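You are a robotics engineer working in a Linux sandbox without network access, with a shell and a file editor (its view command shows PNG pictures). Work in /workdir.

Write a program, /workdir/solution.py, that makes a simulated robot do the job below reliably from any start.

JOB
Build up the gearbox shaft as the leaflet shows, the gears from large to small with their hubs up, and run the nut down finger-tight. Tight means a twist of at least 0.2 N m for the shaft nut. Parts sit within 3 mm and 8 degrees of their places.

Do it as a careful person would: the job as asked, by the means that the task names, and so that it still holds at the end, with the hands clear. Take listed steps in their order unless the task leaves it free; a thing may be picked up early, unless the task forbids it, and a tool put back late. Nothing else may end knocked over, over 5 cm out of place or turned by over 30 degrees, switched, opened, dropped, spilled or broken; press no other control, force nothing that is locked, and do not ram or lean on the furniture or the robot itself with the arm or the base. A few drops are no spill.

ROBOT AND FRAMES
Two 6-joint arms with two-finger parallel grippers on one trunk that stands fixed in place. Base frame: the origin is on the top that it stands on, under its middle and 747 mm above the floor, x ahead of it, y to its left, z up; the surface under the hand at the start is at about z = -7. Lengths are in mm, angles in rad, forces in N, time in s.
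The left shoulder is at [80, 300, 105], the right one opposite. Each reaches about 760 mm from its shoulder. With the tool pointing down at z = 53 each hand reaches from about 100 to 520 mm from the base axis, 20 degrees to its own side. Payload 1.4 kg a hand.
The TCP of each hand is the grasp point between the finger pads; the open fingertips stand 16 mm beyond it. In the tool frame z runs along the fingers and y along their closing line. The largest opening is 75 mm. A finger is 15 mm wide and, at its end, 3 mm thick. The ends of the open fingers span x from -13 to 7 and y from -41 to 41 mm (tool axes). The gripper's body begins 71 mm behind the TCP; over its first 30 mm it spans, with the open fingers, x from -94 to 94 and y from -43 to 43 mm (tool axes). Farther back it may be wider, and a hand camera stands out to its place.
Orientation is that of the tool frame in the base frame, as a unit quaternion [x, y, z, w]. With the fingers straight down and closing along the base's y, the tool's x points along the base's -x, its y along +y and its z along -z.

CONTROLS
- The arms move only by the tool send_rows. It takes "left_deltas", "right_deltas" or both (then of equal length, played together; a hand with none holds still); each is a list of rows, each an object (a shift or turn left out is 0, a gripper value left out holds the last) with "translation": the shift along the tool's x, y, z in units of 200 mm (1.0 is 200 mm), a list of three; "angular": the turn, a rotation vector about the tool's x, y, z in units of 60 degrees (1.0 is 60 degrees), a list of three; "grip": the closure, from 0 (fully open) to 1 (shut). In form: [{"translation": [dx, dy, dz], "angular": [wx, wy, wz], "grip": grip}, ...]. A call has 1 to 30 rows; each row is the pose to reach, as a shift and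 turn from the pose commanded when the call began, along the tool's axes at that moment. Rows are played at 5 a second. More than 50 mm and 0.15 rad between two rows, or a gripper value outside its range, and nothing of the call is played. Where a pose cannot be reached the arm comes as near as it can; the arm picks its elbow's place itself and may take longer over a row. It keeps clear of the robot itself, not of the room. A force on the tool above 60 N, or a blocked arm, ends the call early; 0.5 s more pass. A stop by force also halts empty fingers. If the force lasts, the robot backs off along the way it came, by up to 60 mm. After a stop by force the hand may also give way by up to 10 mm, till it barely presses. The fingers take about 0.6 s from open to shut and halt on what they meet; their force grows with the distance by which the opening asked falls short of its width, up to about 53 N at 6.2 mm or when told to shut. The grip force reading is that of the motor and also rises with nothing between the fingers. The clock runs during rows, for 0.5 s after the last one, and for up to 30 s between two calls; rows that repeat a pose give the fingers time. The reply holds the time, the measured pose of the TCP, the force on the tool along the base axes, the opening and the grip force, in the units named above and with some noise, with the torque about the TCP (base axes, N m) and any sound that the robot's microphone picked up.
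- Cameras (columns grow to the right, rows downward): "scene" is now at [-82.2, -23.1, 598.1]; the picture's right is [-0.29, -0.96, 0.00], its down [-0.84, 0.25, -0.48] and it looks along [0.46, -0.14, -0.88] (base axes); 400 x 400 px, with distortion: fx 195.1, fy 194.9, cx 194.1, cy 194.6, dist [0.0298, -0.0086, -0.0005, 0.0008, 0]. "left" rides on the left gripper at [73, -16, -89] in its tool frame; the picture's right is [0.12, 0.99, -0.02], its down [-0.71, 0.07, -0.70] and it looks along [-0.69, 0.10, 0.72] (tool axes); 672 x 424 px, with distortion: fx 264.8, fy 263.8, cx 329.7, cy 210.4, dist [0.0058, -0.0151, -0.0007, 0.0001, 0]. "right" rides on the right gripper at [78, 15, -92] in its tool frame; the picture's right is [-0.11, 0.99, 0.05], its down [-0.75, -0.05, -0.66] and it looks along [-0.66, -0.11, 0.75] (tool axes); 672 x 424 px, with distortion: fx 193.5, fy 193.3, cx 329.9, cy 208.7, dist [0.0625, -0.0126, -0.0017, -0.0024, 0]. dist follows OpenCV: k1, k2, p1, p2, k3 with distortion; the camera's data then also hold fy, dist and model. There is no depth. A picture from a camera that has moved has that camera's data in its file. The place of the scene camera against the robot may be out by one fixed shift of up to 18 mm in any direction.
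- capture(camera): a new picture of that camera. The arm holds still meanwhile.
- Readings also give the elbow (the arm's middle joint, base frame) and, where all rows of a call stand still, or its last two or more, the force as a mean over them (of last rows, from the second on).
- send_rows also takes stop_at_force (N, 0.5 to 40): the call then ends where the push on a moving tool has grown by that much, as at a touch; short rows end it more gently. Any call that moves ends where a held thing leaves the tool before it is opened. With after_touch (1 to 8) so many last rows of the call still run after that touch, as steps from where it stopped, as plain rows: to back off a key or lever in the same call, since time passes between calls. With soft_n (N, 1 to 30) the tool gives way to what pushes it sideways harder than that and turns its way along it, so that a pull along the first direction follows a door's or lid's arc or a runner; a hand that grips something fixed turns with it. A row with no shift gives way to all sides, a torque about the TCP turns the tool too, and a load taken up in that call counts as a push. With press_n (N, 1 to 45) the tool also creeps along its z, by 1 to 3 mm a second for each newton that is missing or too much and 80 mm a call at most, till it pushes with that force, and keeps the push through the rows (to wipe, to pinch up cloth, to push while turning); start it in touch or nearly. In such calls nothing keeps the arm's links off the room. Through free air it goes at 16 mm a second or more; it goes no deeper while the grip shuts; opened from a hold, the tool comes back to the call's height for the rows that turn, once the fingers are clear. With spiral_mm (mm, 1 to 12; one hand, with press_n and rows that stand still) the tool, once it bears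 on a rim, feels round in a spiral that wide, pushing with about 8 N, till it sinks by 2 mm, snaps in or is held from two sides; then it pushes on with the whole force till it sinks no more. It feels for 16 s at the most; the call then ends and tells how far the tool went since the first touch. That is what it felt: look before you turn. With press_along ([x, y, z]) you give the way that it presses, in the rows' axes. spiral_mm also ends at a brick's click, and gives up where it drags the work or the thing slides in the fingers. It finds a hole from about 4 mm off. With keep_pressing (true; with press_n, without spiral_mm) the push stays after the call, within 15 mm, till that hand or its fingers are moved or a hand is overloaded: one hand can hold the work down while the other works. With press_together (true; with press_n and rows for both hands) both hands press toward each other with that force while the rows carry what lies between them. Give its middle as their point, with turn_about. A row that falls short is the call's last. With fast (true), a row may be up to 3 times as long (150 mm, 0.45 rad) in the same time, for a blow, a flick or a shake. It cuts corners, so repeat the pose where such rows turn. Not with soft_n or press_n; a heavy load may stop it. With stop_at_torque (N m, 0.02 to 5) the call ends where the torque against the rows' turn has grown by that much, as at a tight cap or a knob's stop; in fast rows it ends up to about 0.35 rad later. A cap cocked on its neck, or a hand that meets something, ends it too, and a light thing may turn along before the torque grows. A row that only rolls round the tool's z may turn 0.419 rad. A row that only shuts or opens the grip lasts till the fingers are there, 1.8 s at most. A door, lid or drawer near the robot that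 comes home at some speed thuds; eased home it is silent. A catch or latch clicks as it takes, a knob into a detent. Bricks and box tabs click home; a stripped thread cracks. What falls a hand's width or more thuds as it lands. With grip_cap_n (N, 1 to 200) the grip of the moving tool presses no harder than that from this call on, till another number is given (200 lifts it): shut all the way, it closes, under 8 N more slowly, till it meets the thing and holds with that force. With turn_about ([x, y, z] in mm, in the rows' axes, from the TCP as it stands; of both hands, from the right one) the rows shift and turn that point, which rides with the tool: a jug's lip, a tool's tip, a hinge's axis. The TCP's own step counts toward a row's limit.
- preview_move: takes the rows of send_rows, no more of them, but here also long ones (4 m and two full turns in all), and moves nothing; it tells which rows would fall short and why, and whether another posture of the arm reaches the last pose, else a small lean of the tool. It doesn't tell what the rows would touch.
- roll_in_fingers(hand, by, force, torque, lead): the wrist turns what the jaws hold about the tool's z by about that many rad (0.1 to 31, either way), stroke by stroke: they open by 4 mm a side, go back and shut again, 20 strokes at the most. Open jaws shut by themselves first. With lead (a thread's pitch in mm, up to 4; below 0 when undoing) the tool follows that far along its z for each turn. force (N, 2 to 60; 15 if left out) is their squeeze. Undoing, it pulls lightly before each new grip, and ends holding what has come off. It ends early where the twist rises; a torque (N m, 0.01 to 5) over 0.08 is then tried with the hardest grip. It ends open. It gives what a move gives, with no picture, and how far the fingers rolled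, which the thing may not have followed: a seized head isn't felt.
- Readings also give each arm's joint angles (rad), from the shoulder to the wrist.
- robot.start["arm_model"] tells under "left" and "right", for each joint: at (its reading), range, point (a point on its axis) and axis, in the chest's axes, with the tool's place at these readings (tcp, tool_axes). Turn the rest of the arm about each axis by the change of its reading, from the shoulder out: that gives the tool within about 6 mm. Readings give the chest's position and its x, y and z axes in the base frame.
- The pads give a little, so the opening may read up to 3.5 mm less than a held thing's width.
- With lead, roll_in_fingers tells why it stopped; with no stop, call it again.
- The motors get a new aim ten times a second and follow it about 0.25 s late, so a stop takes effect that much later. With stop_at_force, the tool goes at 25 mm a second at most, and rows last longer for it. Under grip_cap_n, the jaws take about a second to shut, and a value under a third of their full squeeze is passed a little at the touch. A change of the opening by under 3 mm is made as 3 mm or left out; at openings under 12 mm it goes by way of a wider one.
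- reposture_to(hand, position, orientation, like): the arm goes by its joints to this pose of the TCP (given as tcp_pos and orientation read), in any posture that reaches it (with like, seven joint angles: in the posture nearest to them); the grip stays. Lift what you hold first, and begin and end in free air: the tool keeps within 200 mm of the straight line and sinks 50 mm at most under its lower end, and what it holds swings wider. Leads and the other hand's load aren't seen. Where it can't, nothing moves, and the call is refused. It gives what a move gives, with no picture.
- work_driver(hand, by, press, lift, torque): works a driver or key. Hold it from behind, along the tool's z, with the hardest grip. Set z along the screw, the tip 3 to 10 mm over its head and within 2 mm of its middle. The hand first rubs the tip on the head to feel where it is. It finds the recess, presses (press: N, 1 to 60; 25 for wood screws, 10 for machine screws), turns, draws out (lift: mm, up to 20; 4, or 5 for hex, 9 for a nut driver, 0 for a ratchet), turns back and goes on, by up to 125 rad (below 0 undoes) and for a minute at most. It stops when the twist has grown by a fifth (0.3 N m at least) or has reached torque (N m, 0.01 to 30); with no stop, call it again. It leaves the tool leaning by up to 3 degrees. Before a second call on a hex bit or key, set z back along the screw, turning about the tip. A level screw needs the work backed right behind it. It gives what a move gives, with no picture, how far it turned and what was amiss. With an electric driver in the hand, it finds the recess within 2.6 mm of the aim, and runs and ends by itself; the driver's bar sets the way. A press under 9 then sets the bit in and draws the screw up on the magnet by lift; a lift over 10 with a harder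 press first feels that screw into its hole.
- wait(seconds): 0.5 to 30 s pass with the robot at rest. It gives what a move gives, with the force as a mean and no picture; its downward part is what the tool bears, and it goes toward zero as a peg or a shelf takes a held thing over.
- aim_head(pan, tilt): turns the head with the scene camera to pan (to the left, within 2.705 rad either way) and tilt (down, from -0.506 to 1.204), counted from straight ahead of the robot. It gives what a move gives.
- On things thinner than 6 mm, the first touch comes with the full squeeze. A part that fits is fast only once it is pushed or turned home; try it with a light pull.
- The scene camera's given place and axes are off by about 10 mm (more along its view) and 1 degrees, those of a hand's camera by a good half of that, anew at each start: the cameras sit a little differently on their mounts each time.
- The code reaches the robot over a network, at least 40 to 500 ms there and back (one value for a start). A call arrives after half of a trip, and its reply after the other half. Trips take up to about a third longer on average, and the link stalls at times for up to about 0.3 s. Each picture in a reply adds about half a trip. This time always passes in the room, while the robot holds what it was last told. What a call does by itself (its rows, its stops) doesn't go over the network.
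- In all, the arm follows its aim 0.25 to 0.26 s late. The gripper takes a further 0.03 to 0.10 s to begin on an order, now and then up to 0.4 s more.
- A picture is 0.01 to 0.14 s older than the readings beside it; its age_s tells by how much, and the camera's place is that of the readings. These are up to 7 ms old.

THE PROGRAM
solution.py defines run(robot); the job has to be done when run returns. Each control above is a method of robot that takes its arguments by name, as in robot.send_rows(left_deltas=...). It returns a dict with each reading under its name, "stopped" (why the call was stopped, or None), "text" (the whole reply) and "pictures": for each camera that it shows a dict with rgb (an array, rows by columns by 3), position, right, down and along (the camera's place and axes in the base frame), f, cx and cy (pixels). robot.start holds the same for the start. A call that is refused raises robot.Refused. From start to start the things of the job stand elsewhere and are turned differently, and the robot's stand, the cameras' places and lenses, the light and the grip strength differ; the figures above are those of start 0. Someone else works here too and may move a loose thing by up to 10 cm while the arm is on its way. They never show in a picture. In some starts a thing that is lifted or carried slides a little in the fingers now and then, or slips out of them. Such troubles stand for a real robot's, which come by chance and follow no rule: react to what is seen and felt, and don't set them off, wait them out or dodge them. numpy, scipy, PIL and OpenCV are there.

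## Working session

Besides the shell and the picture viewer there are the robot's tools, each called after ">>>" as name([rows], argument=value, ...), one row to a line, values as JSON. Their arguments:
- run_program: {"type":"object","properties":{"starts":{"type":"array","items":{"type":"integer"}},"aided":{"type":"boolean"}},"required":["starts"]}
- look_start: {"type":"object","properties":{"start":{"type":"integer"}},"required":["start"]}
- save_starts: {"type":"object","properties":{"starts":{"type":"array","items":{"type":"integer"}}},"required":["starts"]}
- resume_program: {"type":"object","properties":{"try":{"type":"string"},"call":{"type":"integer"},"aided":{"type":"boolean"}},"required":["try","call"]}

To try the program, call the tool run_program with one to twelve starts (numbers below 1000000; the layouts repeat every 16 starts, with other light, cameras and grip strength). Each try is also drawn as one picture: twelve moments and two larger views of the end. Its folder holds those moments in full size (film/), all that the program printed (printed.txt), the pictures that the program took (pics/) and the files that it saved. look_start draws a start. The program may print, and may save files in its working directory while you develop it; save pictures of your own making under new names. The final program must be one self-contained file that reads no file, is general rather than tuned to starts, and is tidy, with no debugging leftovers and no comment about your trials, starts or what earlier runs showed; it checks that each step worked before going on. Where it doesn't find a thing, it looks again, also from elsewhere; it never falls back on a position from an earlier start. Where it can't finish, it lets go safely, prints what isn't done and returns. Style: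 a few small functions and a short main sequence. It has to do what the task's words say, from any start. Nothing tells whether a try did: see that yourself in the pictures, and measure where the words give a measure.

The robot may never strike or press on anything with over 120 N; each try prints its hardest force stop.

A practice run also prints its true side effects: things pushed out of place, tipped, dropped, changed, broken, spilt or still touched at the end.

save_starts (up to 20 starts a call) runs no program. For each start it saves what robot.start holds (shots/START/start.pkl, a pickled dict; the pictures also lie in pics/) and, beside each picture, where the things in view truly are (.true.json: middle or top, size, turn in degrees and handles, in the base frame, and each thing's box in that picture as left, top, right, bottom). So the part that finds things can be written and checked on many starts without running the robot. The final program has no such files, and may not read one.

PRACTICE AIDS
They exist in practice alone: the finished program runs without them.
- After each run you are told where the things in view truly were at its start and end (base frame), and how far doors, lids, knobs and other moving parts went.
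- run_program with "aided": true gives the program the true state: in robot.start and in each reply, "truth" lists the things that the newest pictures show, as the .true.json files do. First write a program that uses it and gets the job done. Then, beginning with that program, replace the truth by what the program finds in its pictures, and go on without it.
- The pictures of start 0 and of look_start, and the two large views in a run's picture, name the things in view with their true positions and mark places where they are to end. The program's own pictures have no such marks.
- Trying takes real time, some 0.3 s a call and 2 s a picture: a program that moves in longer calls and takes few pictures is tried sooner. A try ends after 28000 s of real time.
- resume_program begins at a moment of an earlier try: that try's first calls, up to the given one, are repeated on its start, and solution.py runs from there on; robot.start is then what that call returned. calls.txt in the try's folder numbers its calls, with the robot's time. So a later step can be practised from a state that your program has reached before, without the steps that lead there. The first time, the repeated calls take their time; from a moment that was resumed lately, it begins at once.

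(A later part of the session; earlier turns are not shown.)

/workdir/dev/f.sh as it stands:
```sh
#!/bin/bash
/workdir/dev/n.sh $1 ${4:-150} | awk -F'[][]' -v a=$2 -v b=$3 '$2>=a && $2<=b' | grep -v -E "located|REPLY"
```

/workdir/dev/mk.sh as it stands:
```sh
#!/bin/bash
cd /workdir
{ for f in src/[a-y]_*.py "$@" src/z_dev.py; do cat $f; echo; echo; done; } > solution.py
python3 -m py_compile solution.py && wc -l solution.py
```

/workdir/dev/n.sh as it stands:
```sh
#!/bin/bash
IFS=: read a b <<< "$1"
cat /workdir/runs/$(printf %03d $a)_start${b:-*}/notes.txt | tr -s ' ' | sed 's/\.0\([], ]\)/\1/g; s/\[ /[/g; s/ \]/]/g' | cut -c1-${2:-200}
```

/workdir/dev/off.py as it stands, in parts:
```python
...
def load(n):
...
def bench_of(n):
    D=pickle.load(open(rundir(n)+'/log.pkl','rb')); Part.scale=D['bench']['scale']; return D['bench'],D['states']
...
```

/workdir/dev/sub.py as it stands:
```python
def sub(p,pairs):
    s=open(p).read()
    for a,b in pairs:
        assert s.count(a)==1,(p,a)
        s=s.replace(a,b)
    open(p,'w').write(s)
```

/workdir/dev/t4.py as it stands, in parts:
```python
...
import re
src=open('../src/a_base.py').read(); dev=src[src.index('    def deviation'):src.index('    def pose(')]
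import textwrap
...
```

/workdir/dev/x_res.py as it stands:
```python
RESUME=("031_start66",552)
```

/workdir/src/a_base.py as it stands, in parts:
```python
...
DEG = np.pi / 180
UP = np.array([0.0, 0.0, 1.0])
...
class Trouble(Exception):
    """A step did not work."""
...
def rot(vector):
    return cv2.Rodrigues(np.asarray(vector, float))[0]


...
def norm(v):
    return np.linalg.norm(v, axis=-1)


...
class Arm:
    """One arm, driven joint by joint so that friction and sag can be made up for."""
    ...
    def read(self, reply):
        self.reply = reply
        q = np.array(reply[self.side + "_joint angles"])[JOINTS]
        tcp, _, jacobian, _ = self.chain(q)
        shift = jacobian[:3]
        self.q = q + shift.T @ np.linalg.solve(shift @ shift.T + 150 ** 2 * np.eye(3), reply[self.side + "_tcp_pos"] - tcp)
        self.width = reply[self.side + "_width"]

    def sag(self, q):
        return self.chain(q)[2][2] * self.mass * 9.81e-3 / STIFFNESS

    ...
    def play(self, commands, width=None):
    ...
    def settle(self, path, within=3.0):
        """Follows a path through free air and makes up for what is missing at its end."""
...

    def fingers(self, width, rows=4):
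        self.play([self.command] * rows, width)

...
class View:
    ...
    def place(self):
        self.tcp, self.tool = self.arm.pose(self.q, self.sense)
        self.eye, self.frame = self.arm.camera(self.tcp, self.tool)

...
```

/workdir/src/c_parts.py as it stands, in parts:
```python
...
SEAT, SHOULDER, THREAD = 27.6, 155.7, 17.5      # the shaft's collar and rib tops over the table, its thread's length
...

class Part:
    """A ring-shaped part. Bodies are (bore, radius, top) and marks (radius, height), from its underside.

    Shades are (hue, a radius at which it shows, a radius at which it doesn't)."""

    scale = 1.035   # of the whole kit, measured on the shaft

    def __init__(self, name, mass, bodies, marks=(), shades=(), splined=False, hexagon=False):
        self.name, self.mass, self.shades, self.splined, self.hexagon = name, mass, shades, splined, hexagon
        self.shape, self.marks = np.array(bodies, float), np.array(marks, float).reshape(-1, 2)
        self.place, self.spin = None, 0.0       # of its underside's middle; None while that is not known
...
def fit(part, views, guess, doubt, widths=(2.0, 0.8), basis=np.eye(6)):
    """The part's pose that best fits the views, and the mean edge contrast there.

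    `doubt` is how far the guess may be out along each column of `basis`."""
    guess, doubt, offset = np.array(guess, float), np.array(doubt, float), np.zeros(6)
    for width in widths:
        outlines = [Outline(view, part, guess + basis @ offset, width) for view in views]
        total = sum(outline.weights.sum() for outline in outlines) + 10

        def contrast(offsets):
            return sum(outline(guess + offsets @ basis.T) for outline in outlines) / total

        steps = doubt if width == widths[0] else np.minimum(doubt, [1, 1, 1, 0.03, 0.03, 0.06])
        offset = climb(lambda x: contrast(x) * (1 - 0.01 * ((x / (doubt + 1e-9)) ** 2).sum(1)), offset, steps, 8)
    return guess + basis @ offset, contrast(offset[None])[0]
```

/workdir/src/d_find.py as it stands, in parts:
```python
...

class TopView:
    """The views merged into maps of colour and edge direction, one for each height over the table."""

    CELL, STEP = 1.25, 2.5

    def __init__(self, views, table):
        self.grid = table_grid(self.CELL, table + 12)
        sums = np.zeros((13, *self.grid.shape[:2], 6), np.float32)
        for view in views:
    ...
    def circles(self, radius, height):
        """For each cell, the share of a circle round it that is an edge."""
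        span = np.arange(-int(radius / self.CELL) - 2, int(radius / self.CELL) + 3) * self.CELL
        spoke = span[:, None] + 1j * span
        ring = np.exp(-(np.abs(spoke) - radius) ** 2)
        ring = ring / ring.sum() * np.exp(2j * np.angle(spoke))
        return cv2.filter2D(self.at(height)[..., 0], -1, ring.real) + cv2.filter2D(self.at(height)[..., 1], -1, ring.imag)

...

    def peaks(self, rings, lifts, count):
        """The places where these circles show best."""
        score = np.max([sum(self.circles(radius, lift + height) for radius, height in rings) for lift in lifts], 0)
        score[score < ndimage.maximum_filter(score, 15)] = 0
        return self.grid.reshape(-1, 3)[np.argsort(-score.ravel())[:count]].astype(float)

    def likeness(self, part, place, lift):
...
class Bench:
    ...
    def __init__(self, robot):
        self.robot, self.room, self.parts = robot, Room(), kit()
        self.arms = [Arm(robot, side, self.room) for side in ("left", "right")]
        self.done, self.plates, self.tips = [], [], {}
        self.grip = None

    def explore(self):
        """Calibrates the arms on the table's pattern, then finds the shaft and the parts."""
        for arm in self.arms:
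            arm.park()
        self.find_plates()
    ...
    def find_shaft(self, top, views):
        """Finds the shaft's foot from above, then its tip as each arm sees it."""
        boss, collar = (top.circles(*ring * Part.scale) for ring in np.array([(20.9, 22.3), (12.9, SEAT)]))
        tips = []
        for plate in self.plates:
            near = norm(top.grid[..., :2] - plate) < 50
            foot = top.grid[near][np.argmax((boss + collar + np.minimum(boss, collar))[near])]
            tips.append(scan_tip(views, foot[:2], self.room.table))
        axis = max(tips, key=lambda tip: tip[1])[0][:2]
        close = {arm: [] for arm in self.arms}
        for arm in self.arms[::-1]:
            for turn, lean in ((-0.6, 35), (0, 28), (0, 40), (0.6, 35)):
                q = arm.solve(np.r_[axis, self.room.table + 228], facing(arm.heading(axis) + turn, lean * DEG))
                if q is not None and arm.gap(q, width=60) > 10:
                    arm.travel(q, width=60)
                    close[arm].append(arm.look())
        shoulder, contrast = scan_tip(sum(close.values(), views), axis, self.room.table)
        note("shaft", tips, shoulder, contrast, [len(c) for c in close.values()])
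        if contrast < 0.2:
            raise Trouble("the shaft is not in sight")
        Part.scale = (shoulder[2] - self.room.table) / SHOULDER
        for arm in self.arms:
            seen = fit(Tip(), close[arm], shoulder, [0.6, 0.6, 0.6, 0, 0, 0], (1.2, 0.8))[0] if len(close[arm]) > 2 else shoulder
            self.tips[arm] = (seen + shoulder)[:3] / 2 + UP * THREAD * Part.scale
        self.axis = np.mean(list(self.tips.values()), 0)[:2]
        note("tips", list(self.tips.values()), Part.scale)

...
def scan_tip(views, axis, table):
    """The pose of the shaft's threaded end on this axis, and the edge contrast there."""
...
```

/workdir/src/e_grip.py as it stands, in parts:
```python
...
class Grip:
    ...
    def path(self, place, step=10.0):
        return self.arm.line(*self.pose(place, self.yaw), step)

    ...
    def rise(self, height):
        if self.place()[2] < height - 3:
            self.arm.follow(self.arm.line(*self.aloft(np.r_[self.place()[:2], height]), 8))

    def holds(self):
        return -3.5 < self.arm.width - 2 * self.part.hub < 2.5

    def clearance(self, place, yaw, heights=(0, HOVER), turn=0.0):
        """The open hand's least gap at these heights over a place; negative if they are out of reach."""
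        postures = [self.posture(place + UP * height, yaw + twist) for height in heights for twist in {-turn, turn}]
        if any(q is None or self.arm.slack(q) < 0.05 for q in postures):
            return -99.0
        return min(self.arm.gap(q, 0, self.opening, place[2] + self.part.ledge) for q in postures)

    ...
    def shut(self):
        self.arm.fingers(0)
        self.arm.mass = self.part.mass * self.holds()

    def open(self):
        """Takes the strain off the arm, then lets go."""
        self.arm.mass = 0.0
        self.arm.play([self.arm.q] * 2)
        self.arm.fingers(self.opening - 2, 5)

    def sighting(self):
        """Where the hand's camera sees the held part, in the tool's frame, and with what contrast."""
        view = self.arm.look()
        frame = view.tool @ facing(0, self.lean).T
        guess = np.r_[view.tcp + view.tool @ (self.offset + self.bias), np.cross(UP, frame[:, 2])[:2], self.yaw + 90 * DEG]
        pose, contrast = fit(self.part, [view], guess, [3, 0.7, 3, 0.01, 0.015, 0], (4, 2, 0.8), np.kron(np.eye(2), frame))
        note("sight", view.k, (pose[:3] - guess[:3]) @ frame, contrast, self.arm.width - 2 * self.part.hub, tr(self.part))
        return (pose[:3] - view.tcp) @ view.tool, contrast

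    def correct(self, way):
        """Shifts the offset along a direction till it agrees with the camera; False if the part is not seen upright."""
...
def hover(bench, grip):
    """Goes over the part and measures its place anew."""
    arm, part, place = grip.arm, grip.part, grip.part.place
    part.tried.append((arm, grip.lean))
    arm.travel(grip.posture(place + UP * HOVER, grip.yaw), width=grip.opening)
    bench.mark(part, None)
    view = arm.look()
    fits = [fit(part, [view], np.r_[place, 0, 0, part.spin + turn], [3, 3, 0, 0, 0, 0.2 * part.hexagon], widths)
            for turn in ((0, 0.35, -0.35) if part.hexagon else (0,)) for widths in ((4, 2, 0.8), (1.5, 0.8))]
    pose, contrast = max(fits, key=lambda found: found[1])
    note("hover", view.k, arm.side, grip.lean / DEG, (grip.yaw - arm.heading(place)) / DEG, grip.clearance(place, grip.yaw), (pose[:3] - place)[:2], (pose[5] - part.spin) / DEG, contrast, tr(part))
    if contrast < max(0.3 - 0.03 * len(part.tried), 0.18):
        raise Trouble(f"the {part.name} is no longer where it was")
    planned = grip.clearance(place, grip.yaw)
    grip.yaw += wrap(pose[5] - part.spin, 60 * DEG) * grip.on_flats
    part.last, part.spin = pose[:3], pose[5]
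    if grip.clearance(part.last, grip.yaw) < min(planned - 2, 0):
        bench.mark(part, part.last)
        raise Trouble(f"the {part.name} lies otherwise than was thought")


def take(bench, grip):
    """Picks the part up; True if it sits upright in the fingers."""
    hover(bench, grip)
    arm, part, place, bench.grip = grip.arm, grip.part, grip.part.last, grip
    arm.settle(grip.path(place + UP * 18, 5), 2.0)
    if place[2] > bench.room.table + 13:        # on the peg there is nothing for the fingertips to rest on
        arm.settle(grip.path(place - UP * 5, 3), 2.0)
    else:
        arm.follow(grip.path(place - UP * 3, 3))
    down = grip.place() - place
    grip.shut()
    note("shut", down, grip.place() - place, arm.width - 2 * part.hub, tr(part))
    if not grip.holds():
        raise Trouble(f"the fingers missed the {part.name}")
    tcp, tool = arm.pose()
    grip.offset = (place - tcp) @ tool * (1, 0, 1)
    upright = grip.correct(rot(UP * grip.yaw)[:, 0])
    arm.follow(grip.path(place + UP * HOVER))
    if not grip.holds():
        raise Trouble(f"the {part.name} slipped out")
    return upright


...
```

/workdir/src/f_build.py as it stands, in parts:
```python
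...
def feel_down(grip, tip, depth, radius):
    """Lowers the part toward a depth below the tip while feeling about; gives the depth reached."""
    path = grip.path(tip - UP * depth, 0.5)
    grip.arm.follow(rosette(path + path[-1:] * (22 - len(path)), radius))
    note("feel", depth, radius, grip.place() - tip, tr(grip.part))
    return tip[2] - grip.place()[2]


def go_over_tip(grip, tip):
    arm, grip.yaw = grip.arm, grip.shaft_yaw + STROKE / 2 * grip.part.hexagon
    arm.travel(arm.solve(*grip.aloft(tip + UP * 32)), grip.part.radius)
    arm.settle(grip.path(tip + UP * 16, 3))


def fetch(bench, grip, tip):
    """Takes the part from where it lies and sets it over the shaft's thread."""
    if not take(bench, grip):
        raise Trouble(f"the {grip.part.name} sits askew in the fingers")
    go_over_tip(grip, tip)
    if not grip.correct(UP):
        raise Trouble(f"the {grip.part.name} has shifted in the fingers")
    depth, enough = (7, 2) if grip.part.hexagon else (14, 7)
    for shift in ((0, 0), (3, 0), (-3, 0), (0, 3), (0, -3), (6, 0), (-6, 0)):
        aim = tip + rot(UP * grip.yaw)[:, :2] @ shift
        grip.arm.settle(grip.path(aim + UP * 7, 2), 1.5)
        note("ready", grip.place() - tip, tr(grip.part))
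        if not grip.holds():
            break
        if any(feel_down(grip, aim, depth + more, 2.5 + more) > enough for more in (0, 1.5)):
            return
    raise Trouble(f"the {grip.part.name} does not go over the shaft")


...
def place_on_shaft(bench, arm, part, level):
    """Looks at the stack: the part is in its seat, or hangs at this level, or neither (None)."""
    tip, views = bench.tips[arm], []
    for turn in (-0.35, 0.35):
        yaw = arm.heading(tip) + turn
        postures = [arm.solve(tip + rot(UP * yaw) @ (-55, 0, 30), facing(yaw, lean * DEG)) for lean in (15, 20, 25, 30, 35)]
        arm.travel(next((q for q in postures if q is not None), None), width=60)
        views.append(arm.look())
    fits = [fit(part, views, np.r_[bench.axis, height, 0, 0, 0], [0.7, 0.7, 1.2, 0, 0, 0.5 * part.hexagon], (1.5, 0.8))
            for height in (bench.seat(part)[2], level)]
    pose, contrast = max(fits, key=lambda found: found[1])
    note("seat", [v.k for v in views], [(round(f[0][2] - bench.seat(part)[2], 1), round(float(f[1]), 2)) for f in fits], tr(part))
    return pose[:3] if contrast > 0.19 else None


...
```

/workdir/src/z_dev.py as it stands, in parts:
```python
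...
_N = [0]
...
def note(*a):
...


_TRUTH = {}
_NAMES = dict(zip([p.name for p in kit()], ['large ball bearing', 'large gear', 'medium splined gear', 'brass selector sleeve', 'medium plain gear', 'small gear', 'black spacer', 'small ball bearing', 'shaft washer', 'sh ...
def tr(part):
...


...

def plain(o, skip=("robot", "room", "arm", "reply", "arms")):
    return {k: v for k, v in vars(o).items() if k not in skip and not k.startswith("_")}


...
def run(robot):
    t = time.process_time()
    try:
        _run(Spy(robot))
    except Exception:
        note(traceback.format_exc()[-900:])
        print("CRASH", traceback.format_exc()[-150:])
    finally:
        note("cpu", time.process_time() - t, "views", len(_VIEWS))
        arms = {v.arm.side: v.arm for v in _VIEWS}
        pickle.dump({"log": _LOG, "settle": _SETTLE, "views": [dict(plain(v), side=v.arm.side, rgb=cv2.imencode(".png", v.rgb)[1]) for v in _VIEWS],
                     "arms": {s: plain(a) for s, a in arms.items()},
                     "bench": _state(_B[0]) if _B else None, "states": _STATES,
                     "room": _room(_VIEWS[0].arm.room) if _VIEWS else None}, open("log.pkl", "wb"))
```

View /workdir/dev/o.png

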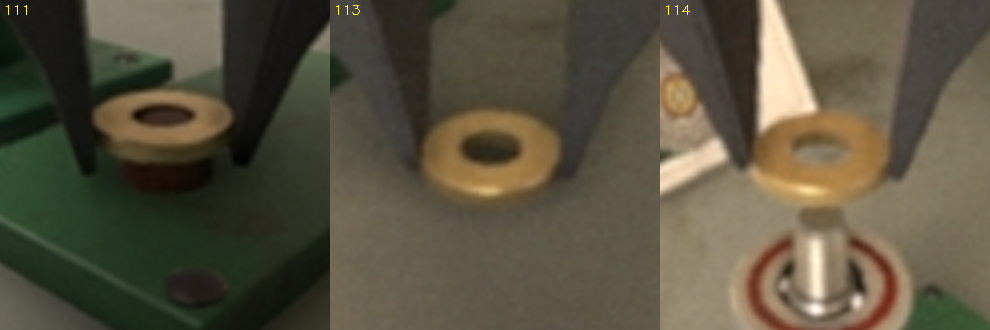

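```bash
cd /workdir && cat > /tmp/e.py <<'EOF'
exec(open('/workdir/dev/sub.py').read())
sub('src/e_grip.py',[
('''        pose, contrast = fit(self.part, [view], guess, [3, 0.7, 3, 0.01, 0.015, 0], (4, 2, 0.8), np.kron(np.eye(2), frame))
''','''        pose, contrast = best_fit(fit(self.part, [view], guess, [3, 0.7, 3, 0.01, 0.015, 0], widths, np.kron(np.eye(2), frame))
                                  for widths in WIDTHS)
'''),
('''    fits = [fit(part, [view], np.r_[place, 0, 0, part.spin + turn], [3, 3, 0, 0, 0, 0.2 * part.hexagon], widths)
            for turn in ((0, 0.35, -0.35) if part.hexagon else (0,)) for widths in ((4, 2, 0.8), (1.5, 0.8))]
    pose, contrast = max(fits, key=lambda found: found[1])
''','''    pose, contrast = best_fit(
        fit(part, [view], np.r_[place, 0, 0, part.spin + turn], [3, 3, 0, 0, 0, 0.2 * part.hexagon], widths)
        for turn in ((0, 0.35, -0.35) if part.hexagon else (0,)) for widths in WIDTHS)
'''),
('''    down = grip.place() - place
    grip.shut()
''','''    down = grip.place() - place
    arm.relax()
    grip.shut()
'''),
('''        """Takes the strain off the arm, then lets go."""
        self.arm.mass = 0.0
        self.arm.play([self.arm.q] * 2)
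''','''        self.arm.mass = 0.0
        self.arm.relax()
'''),
])
sub('src/a_base.py',[
('''    def fingers(self''','''    def relax(self):
        """Takes the strain off the joints, so that the hand stays put when its fingers move."""
        self.play([self.q] * 2)

    def fingers(self'''),
])
sub('src/c_parts.py',[
('''    return guess + basis @ offset, contrast(offset[None])[0]
''','''    return guess + basis @ offset, contrast(offset[None])[0]


def best_fit(fits):
    return max(fits, key=lambda found: found[1])
'''),
('''

class Part:''','''WIDTHS = (4, 2, 0.8), (1.5, 0.8)                # blur in pixels, step by step, for fits from afar and from near by


class Part:'''),
])
sub('src/d_find.py',[
('''        tips = []
        for plate in self.plates:
            near = norm(top.grid[..., :2] - plate) < 50
            foot = top.grid[near][np.argmax((boss + collar + np.minimum(boss, collar))[near])]
            tips.append(scan_tip(views, foot[:2], self.room.table))
        axis = max(tips, key=lambda tip: tip[1])[0][:2]
''','''        score = boss + collar + np.minimum(boss, collar)
        tips = [scan_tip(views, foot[:2], self.room.table) for plate in self.plates
                for foot in top.summits(score * (norm(top.grid[..., :2] - plate) < 50), 3)]
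        axis = best_fit(tips)[0][:2]
'''),
('''    def peaks(self, rings, lifts, count):
        """The places where these circles show best."""
        score = np.max([sum(self.circles(radius, lift + height) for radius, height in rings) for lift in lifts], 0)
        score[score < ndimage.maximum_filter(score, 15)] = 0
        return self.grid.reshape(-1, 3)[np.argsort(-score.ravel())[:count]].astype(float)
''','''    def summits(self, score, count):
        score = score * (score == ndimage.maximum_filter(score, 15))
        return self.grid.reshape(-1, 3)[np.argsort(-score.ravel())[:count]].astype(float)

    def peaks(self, rings, lifts, count):
        """The places where these circles show best."""
        scores = [sum(self.circles(radius, lift + height) for radius, height in rings) for lift in lifts]
        return self.summits(np.max(scores, 0), count)
'''),
('''note("shaft", tips, ''','''note("shaft", [(t[0][:2].round().tolist(), round(float(t[1]), 2)) for t in tips], '''),
])
sub('src/f_build.py',[
('''    pose, contrast = max(fits, key=lambda found: found[1])
''','''    pose, contrast = best_fit(fits)
'''),
('''def fetch(bench, grip, tip):
''','''def find_bore(grip, tip):
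    """Dabs the part on the tip, ever farther from where it should fit, till it sinks; True if it did."""
    depth, enough = (7, 2) if grip.part.hexagon else (14, 7)
    shifts = sorted(itertools.product(range(-7, 4, 2), (-2, 0, 2)), key=lambda s: np.hypot(s[0] + 1.2, 1.4 * s[1]))
    for shift in shifts:
        aim = tip + rot(UP * grip.yaw)[:, :2] @ shift
        grip.arm.settle(grip.path(aim + UP * 7, 2), 1.5)
        note("ready", shift, (grip.place() - tip) @ rot(UP * grip.yaw), tr(grip.part))
        if not grip.holds():
            break
        if any(feel_down(grip, aim, depth + more, 2.5 + more) > enough for more in (0, 1.5)) and grip.centred(tip):
            return True
        grip.arm.trim = np.zeros(6)
        grip.rise(tip[2] + 14)
    return False


def fetch(bench, grip, tip):
'''),
('''    depth, enough = (7, 2) if grip.part.hexagon else (14, 7)
    for shift in ((0, 0), (3, 0), (-3, 0), (0, 3), (0, -3), (6, 0), (-6, 0)):
        aim = tip + rot(UP * grip.yaw)[:, :2] @ shift
        grip.arm.settle(grip.path(aim + UP * 7, 2), 1.5)
        note("ready", grip.place() - tip, tr(grip.part))
        if not grip.holds():
            break
        if any(feel_down(grip, aim, depth + more, 2.5 + more) > enough for more in (0, 1.5)):
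            return
    raise Trouble(f"the {grip.part.name} does not go over the shaft")
''','''    if not find_bore(grip, tip):
        raise Trouble(f"the {grip.part.name} does not go over the shaft")
'''),
])
sub('src/e_grip.py',[('''    def clearance(''','''    def centred(self, tip):
        """False if the part is so far off the shaft's axis that it may have gone down beside it."""
        return norm((self.place() - tip)[:2]) < self.part.hub - 2

    def clearance(''')])
sub('src/z_dev.py',[('''def plain(o''','''_FOLLOW, _follow = [], Arm.follow


def _spy_follow(self, path, *a, **k):
    import sys
    q = self.q
    _follow(self, path, *a, **k)
    _FOLLOW.append((_N[0], self.side, sys._getframe(1).f_code.co_name, len(path), self.mass, q, path[-1], self.q, self.sense, self.command - self.sag(path[-1])))


Arm.follow = _spy_follow


def plain(o'''),('"settle": _SETTLE,','"settle": _SETTLE, "follow": _FOLLOW,')])
EOF
python3 /tmp/e.py && cat > dev/x_star.py <<'EOF'
def fetch(bench, grip, tip):
    take(bench, grip)
    go_over_tip(grip, tip)
    grip.correct(UP)
    H = rot(UP * grip.yaw)
    grip.arm.settle(grip.path(tip + UP * 7, 2), 1.5)
    t = _TRUTH[_NAMES[grip.part.name]]["centre"]
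    w = np.mean([_TRUTH[_NAMES[p.name]]["centre"] for p in bench.parts[5:8]], 0)
    hole = np.r_[(grip.place() - t + w)[:2], tip[2]]
    note("hole", (hole - tip) @ H)
    for err in ((0, 0), (4, 0), (-3, 0), (0, 2.5), (3, -2), (-2, 2), (6, 1)):
        grip.arm.trim = np.zeros(6)
        grip.rise(tip[2] + 16)
        n = _N[0]
        ok = find_bore(grip, hole + H[:, :2] @ err)
        note("RESULT", err, ok, _N[0] - n, (np.array(_TRUTH[_NAMES[grip.part.name]]["centre"]) - w).round())
    grip.rise(tip[2] + 16)
    if len(grip.part.tried) > 1:
        raise SystemExit
    raise Trouble("next")


_run0 = run


def run(robot):
    try:
        _run0(robot)
    except SystemExit:
        pass
EOF
dev/mk.sh dev/x_res.py dev/x_star.py
```

```text
1548 solution.py
```

>>> resume_program(try="runs/031_start66", call=552, aided=true)

```text
start 66: the program ran to its end; ended at 2438 s after 558 calls; force stops 0; side effects: gs nut is still touched; picture: runs/034_start66/film.png
truly, at the start (base frame, mm): large ball bearing middle [117.0, -35.0, 5.0], turned -84.0 degrees; large gear middle [432.0, 218.0, 8.0], turned -47.0 degrees; medium splined gear middle [219.0, -21.0, 8.0], turned -143.0 degrees; brass selector sleeve middle [361.0, 57.0, 6.0], turned -5.0 degrees; medium plain gear middle [276.0, 192.0, 8.0], turned -69.0 degrees; small gear middle [408.0, -137.0, 8.0], turned 125.0 degrees; black spacer middle [214.0, -206.0, 5.0], turned 64.0 degrees; small ball bearing middle [371.0, -285.0, 4.0], turned 76.0 degrees; shaft washer middle [275.0, -96.0, 18.0], turned -90.0 degrees; toothed steel plate middle [410.0, 423.0, 18.0], turned -74.0 degrees; toothed steel plate middle [293.0, 422.0, 18.0], turned -90.0 degrees; clutch spring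 middle [408.0, 530.0, 24.0], turned -83.0 degrees; knurled spring nut middle [307.0, 533.0, 19.0], turned -104.0 degrees; clutch spring middle [362.0, 560.0, 24.0], turned -93.0 degrees; brass thrust button middle [459.0, 572.0, 12.0], turned -90.0 degrees; clutch spring middle [393.0, 593.0, 24.0], turned -91.0 degrees
truly, at the end (base frame, mm): large gear middle [300.0, 8.0, 49.0], turned -85.0 degrees; medium splined gear middle [300.0, 8.0, 68.0], turned -150.0 degrees; medium plain gear middle [299.0, 9.0, 102.0], turned -93.0 degrees; small gear middle [300.0, 9.0, 121.0], turned 151.0 degrees; black spacer middle [299.0, 9.0, 137.0], turned 114.0 degrees; small ball bearing middle [299.0, 9.0, 149.0], turned 125.0 degrees; shaft washer middle [299.0, 8.0, 157.0], turned -81.0 degrees; shaft nut middle [293.0, 10.0, 191.0], turned 172.0 degrees; toothed steel plate middle [410.0, 423.0, 18.0], turned -74.0 degrees; toothed steel plate middle [293.0, 422.0, 18.0], turned -90.0 degrees; clutch spring middle [408.0, 530.0, 24.0], turned -83.0 degrees; clutch spring middle [362.0, 560.0, 24.0], turned -93.0 degrees; gear stack leaflet middle [632.0, 23.0, 125.0], turned -89.0 degrees; clutch spring middle [393.0, 593.0, 24.0], turned -91.0 degrees; knurled spring nut middle [243.0, 556.0, 19.0], turned -123.0 degrees; knurled spring nut middle [305.0, 589.0, 19.0], turned -99.0 degrees
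Trying again: next.
```

```bash
cd /workdir && dev/n.sh 34:66 200 | awk '/ready/{n++; next} /feel/{next} {print $0, (n?"pecks " n:""); n=0}'; cat > dev/t35.py <<'EOF'
exec(open('/workdir/dev/off.py').read())
for d in sorted(glob.glob('/workdir/runs/%03d_*'%int(sys.argv[1]))):
    F=pickle.load(open(d+'/log.pkl','rb'))['follow']
    for side in ('left','right'):
      for who in sys.argv[2:]:
        G=[f for f in F if f[1]==side and f[2]==who and f[3]>1]
        if len(G)<4: continue
        E=np.array([f[9]-f[7] for f in G])/DEG; S=np.array([f[8] for f in G]); M=np.abs(np.array([f[7]-f[5] for f in G]))>0.3*DEG
        p=np.array([[np.mean(E[(S[:,j]==s)&M[:,j],j]) if ((S[:,j]==s)&M[:,j]).any() else np.nan for j in range(6)] for s in (1,-1)])
        R=np.where(M,E-np.where(S>0,p[0],p[1]),np.nan)
        print(d[-3:],side[0],who[:2],len(G),'+',p[0],'-',p[1],'sd',np.nanstd(R,0))
EOF
python3 dev/t35.py 34 travel settle rise 2>/dev/null
```

```text
[0] resumed True /workdir/runs/034_start66 
[2] ===== nut 
[20] hover 0 left 32 10.59 11.54 [0.32 -0.55] -7.7 0.41 T[223, 59, 3] y158 t0 
[24] shut [-1.11 2.17 -0.49] [-1.49 1.84 -0.14] -0.93 T[223, 59, 3] y158 t0 
[25] sight 1 [1.15 0.64 -1.11] 0.47 -0.93 T[223, 59, 3] y158 t0 
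[25] correct -1.65 
[29] sight 2 [0.49 0.15 -0.1] 0.58 -0.93 T[302, 9, 192] y-170 t1 
[29] correct 0.09 
[30] hole [-2.44 -0.41 0.] 
[35] RESULT ( 0 0 ) True 4 [-0. 0. 40.] pecks 1
[45] RESULT ( 4 0 ) True 9 [-0. 0. 40.] pecks 2
[63] RESULT ( -3 0 ) True 17 [-0. 0. 40.] pecks 3
[77] RESULT ( 0 2.5 ) True 13 [-0. 0. 40.] pecks 2
[127] RESULT ( 3 -2 ) True 49 [-0. 0. 40.] pecks 7
[134] RESULT ( -2 2 ) True 6 [-0. 0. 40.] pecks 1
[210] RESULT ( 6 1 ) True 75 [-0. 0. 40.] pecks 12
[211] TROUBLE next T[301, 8, 189] y-169 t1 
[236] hover 3 right 20 -5.14 18.7 [2.28 -3.08] -0.18 0.48 T[206, 45, 3] y152 t0 
[241] shut [0.03 -0.73 0.64] [0.18 -0.53 1.15] -0.93 T[208, 45, 3] y152 t0 
[242] sight 4 [3.12 0.42 -1.03] 0.51 -0.93 T[208, 45, 3] y152 t0 
[242] correct 1.55 
[246] sight 5 [1.52 -0.06 -0.83] 0.47 -0.93 T[300, 6, 197] y172 t1 
[246] correct 0.16 
[247] hole [1.48 -0.58 0.] 
[254] RESULT ( 0 0 ) True 6 [-0. 0. 40.] pecks 1
[261] RESULT ( 4 0 ) True 6 [-0. 0. 40.] pecks 1
[281] RESULT ( -3 0 ) True 19 [-0. 0. 40.] pecks 3
[288] RESULT ( 0 2.5 ) True 6 [-0. 0. 40.] pecks 1
[301] RESULT ( 3 -2 ) True 12 [-0. 0. 40.] pecks 2
[427] RESULT ( -2 2 ) False 125 [-3. -7. 55.] pecks 18
[555] RESULT ( 6 1 ) False 128 [-6. 1. 55.] pecks 18
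[555] cpu 12.74 views 6 
t66 l tr 4 + [0.43 0.82 0.55 0.45 0.34 0.65] - [-0.29 -0.47 -0.58 -0.71 -0.97 -1.09] sd [0.24 0.2  0.15 0.19 0.64 0.48]
t66 l se 32 + [0.28 0.28 1.09  nan 0.82 0.62] - [-0.48 -1.41   nan -0.99 -0.87 -0.73] sd [0.14 0.17 0.29 0.2  0.16 0.17]
t66 l ri 29 + [ nan 0.8   nan 0.8   nan 0.21] - [-0.34   nan -1.26   nan -0.78 -0.68] sd [0.12 0.35 0.31 0.23 0.19 0.11]
t66 r se 46 + [0.37 1.27 0.43 0.91 0.52 0.74] - [-0.43 -1.26 -1.3  -0.54 -0.89 -0.84] sd [0.11 0.28 0.49 0.31 0.21 0.15]
t66 r ri 45 + [0.26 1.42  nan 1.23 0.58 0.47] - [-0.2    nan -1.96   nan -0.72 -0.61] sd [0.1  0.47 0.59 0.37 0.09 0.12]
```

```bash
cd /workdir && dev/f.sh 34:66 302 352 | sed 's/ y17[0-9]//' | paste - - -; python3 - <<'EOF'
import pickle,numpy as np
np.set_printoptions(precision=1,suppress=True,linewidth=200)
F=pickle.load(open('/workdir/runs/034_start66/log.pkl','rb'))['follow']; D=np.pi/180
for f in F:
    if 300<f[0]<324: print(f[0],f[2][:4],f[3],'want',((f[6]-f[5])/D)[1:4],'got',((f[7]-f[5])/D)[1:4],'cmd-q',((f[9]-f[7])/D)[1:4])
EOF
```

```text
[305] ready ( -1 0 ) [-1.68 -1.69 6.23] T[299, 6, 184] t1	[307] feel 7 2.5 [2.14 1.61 -1.33] T[299, 9, 176] t0	[308] feel 8.5 4 [1.66 1.87 -1.5] T[299, 9, 176] t0
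[313] ready ( -3 0 ) [-2.7 1.56 6.31] T[296, 5, 183] t1	[315] feel 7 2.5 [0.21 0.84 1.38] T[297, 6, 179] t3	[316] feel 8.5 4 [-0.42 1.39 1.29] T[297, 6, 179] t4
[319] ready ( 1 0 ) [-0.68 -1.71 6.1] T[299, 7, 183] t1	[321] feel 7 2.5 [1.92 -0.34 -1.5] T[299, 9, 176] t0	[322] feel 8.5 4 [1.57 -0.11 -1.38] T[299, 9, 176] t0
[327] ready ( -1 -2 ) [-0.49 -2.48 8.97] T[300, 7, 186] t2	[329] feel 7 2.5 [-0.06 1.71 -1.05] T[299, 9, 176] t0	[330] feel 8.5 4 [-0.21 1.98 -1.11] T[299, 9, 176] t0
[334] ready ( -1 2 ) [-1.11 2.13 5.48] T[295, 8, 182] t1	[335] feel 7 2.5 [-0.86 1.95 1.83] T[294, 9, 179] t3	[336] feel 8.5 4 [0.64 2.75 1.95] T[296, 10, 179] t3
[341] ready ( -3 -2 ) [-2.51 -1. 5.5] T[298, 6, 182] t1	[342] feel 7 2.5 [-1.2 -0.17 1.92] T[298, 5, 179] t2	[343] feel 8.5 4 [-1.22 1.35 1.43] T[298, 6, 179] t3
[348] ready ( -3 2 ) [-4.53 2.51 7.81] T[294, 4, 184] t1	[350] feel 7 2.5 [-0.38 2.62 1.86] T[295, 8, 179] t3	[351] feel 8.5 4 [1.28 4.91 1.88] T[296, 10, 179] t3
301 feel 27 want [-1.2  4.7 -3.6] got [-1.7  4.4 -3.2] cmd-q [-0.7  0.3 -0.7]
302 rise 3 want [ 2.2 -7.7  5.8] got [ 1.8 -7.4  5.6] cmd-q [ 1.2 -1.1  0.9]
303 sett 6 want [-1.3  4.4 -2.7] got [-0.3  4.3 -2.5] cmd-q [-1.7  0.9 -0.8]
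304 sett 1 want [-0.9  0.1 -0.2] got [-0.9  0.7 -0.4] cmd-q [-1.4  0.3 -0.5]
305 sett 1 want [-0.  -0.6  0.2] got [-0.  -0.5  0.1] cmd-q [-1.4 -1.2  0.8]
307 feel 28 want [-1.2  4.9 -3.7] got [-1.6  4.3 -4. ] cmd-q [-1.   1.   1.1]
308 feel 23 want [ 0.3  1.1 -0.1] got [-0.   0.2 -0.2] cmd-q [ 0.6  1.3 -0.4]
309 rise 2 want [ 3.1 -8.3  6.5] got [ 3.8 -8.   6.2] cmd-q [ 0.2 -1.1  1. ]
310 sett 4 want [-2.5  4.  -2. ] got [-1.5  3.4 -1.6] cmd-q [-1.8  1.4 -1.1]
311 sett 1 want [-1.   0.6 -0.4] got [-0.7  0.5 -0.3] cmd-q [-1.7  1.2 -1. ]
312 sett 1 want [-0.3  0.1 -0.1] got [ 0.  -0.   0.1] cmd-q [-1.9  1.3 -1.2]
313 sett 1 want [-0.3  0.1 -0.2] got [-0.4  0.2 -0.2] cmd-q [-1.7  1.2 -1.1]
315 feel 28 want [-1.2  4.9 -3.8] got [-2.5  4.9 -4.4] cmd-q [-0.5  1.1  0.8]
316 feel 23 want [1.2 0.4 0.2] got [-0.4  0.7 -0.6] cmd-q [ 1.4  1.  -0.3]
317 rise 2 want [ 3.8 -8.7  7. ] got [ 2.8 -7.1  6.2] cmd-q [ 1.8 -2.4  1.5]
318 sett 5 want [ 0.9  0.2 -0.9] got [ 0.4  0.7 -1.1] cmd-q [ 1.4  0.3 -0.4]
319 sett 1 want [ 0.6 -0.5  0.3] got [ 0.4 -0.1  0. ] cmd-q [ 1.3 -1.6  1.1]
321 feel 28 want [-1.1  4.6 -3.6] got [-1.3  3.6 -3.2] cmd-q [-0.2  1.2  0.5]
322 feel 23 want [ 0.   1.5 -0.8] got [-0.4  0.6 -0.5] cmd-q [0.1 1.1 0.7]
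323 rise 2 want [ 2.8 -7.8  6.1] got [ 3.  -7.6  6.2] cmd-q [ 0.6 -1.   0.6]
```

```bash
cd /workdir && cat > /tmp/e.py <<'EOF'
exec(open('/workdir/dev/sub.py').read())
sub('src/f_build.py',[
('''    for shift in shifts:
''','''    for shift in shifts[:3] + shifts:
'''),
('''        if any(feel_down(grip, aim, depth + more, 2.5 + more) > enough for more in (0, 1.5)) and grip.centred(tip):
            return True
''','''        for more in (0, 1.5):
            sunk = feel_down(grip, aim, depth + more, 2.5 + more)
            if sunk > enough and grip.centred(tip):
                return True
        if grip.part.hexagon:       # the nut sinks so little that it is judged against where the tip was felt
            enough = np.clip(sunk + 2.5, 0, enough)
'''),
])
EOF
python3 /tmp/e.py && dev/mk.sh && cat > dev/t36.py <<'EOF'
exec(open('/workdir/dev/off.py').read())
room,arms,views,log=load(sys.argv[1]); b,st=bench_of(sys.argv[1]); Part.scale=1.035
views=views[:44]; top=TopView(views,room.table)
boss, collar = (top.circles(*ring * Part.scale) for ring in np.array([(20.9, 22.3), (12.9, SEAT)]))
score = boss + collar + np.minimum(boss, collar)
print(sys.argv[1],b['axis'],[(f[:2].round().tolist(),round(float(scan_tip(views,f[:2],room.table)[1]),2)) for p in b['plates'] for f in top.summits(score*(norm(top.grid[...,:2]-p)<50),3)])
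EOF
for s in 69 68 66 70; do python3 dev/t36.py 31:$s & done; wait
```

```text
1517 solution.py
31:68 [263.8   -5.01] [([296.0, -109.0], 0.13), ([246.0, -109.0], 0.12), ([320.0, -121.0], 0.11), ([264.0, -5.0], 0.38), ([235.0, 19.0], 0.13), ([238.0, 38.0], 0.12)]
31:70 [287.79 -30.11] [([264.0, -136.0], 0.1), ([338.0, -160.0], 0.15), ([300.0, -119.0], 0.12), ([288.0, -30.0], 0.27), ([301.0, 11.0], 0.13), ([265.0, -56.0], 0.14)]
31:69 None [([256.0, -98.0], 0.08), ([284.0, -76.0], 0.13), ([295.0, -112.0], 0.12), ([249.0, 22.0], 0.11), ([289.0, 1.0], 0.33), ([266.0, -15.0], 0.16)]
31:66 [306.48   3.97] [([272.0, -102.0], 0.09), ([304.0, -126.0], 0.09), ([351.0, -90.0], 0.08), ([306.0, 4.0], 0.25), ([326.0, 41.0], 0.11), ([280.0, 48.0], 0.2)]
```

```bash
cd /workdir && nproc && cat > dev/t36.py <<'EOF'
exec(open('/workdir/dev/off.py').read())
room,arms,views,log=load(sys.argv[1]); b,st=bench_of(sys.argv[1]); Part.scale=1.035
views=views[:44]; top=TopView(views,room.table)
boss, collar = (top.circles(*ring * Part.scale) for ring in np.array([(20.9, 22.3), (12.9, SEAT)]))
score = boss + collar + np.minimum(boss, collar)
ax=b['axis'] if b['axis'] is not None else (289,1)
C=[(norm(f[:2]-ax)<4,float(score[tuple(np.round((f-top.grid[0,0])[:2]/1.25).astype(int))]),float(scan_tip(views,f[:2],room.table)[1])) for p in b['plates'] for f in top.summits(score*(norm(top.grid[...,:2]-p)<50),3)]
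F=[c[1:] for c in C if not c[0]]
print(sys.argv[1],np.array([c[1:] for c in C if c[0]]).ravel(),np.array(max(F)),np.array(max(F,key=lambda c:c[1])))
EOF
ls -d runs/028* runs/031* runs/026* | sed -E 's/runs\/0([0-9]+)_start/\1:/' | OMP_NUM_THREADS=1 xargs -P 4 -n 1 python3 dev/t36.py 2>&1 | tr -s ' ' | paste - -
```

```text
2
26:10 [1.01 0.36] [0.7 0.11] [0.7 0.11]	26:0 [0.98 0.28] [0.37 0.06] [0.21 0.08]
26:11 [0.97 0.29] [0.67 0.11] [0.15 0.12]	26:1 [0.94 0.34] [0.32 0.13] [0.16 0.19]
26:13 [0.93 0.26] [0.42 0.09] [0.18 0.17]	26:4 [0.94 0.32] [0.36 0.19] [0.36 0.19]
26:12 [1.01 0.29] [0.7 0.1] [0.16 0.15]	26:3 [1.03 0.32] [0.59 0.14] [0.59 0.14]
26:5 [1.01 0.31] [0.37 0.13] [0.16 0.17]	26:7 [1.13 0.31] [0.72 0.11] [0.18 0.15]
26:8 [0.97 0.37] [0.36 0.15] [0.11 0.18]	26:9 [1.02 0.35] [0.65 0.12] [0.15 0.13]
28:17 [0.94 0.29] [0.35 0.14] [0.16 0.19]	28:14 [1.03 0.34] [0.41 0.12] [0.2 0.15]
28:15 [1.09 0.33] [0.32 0.1 ] [0.17 0.19]	28:19 [0.97 0.35] [0.73 0.1 ] [0.16 0.13]
28:20 [1.06 0.35] [0.35 0.08] [0.16 0.18]	28:24 [1.09 0.34] [0.77 0.09] [0.15 0.18]
28:26 [0.88 0.39] [0.42 0.13] [0.12 0.17]	28:29 [1.05 0.34] [0.38 0.14] [0.16 0.21]
31:64 [1.04 0.35] [0.49 0.1 ] [0.15 0.13]	31:65 [0.97 0.27] [0.32 0.07] [0.12 0.13]
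31:67 [1.1 0.33] [0.72 0.08] [0.16 0.17]	31:66 [1.02 0.25] [0.62 0.09] [0.13 0.2 ]
31:69 [1.03 0.33] [1.31 0.11] [0.23 0.16]	31:68 [1.01 0.38] [0.39 0.13] [0.14 0.13]
31:71 [1.03 0.34] [0.72 0.08] [0.18 0.17]	31:70 [0.92 0.27] [0.65 0.1 ] [0.19 0.15]
31:75 [0.97 0.29] [0.43 0.07] [0.16 0.12]	31:72 [0.93 0.29] [0.18 0.08] [0.09 0.13]
31:73 [0.99 0.37] [0.61 0.06] [0.18 0.11]	31:74 [0.86 0.34] [0.71 0.16] [0.16 0.19]
```

```bash
cd /workdir && cat > /tmp/e.py <<'EOF'
exec(open('/workdir/dev/sub.py').read())
sub('src/d_find.py',[
('''        score = boss + collar + np.minimum(boss, collar)
        tips = [scan_tip(views, foot[:2], self.room.table) for plate in self.plates
                for foot in top.summits(score * (norm(top.grid[..., :2] - plate) < 50), 3)]
''','''        near = np.any([norm(top.grid[..., :2] - plate) < 50 for plate in self.plates], 0)
        score = summits((boss + collar + np.minimum(boss, collar)) * near)
        tips = [scan_tip(views, foot[:2], self.room.table) for foot in top.grid[score > score.max() / 2]]
'''),
('''    def summits(self, score, count):
        score = score * (score == ndimage.maximum_filter(score, 15))
        return self.grid.reshape(-1, 3)[np.argsort(-score.ravel())[:count]].astype(float)

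''',''),
('''        return self.summits(np.max(scores, 0), count)
''','''        return self.grid.reshape(-1, 3)[np.argsort(-summits(np.max(scores, 0)).ravel())[:count]].astype(float)
'''),
('''class TopView:''','''def summits(score):
    """The score at its local peaks, 0 elsewhere."""
    return score * (score == ndimage.maximum_filter(score, 15))


class TopView:'''),
])
EOF
python3 /tmp/e.py && dev/mk.sh
```

```text
1518 solution.py
```

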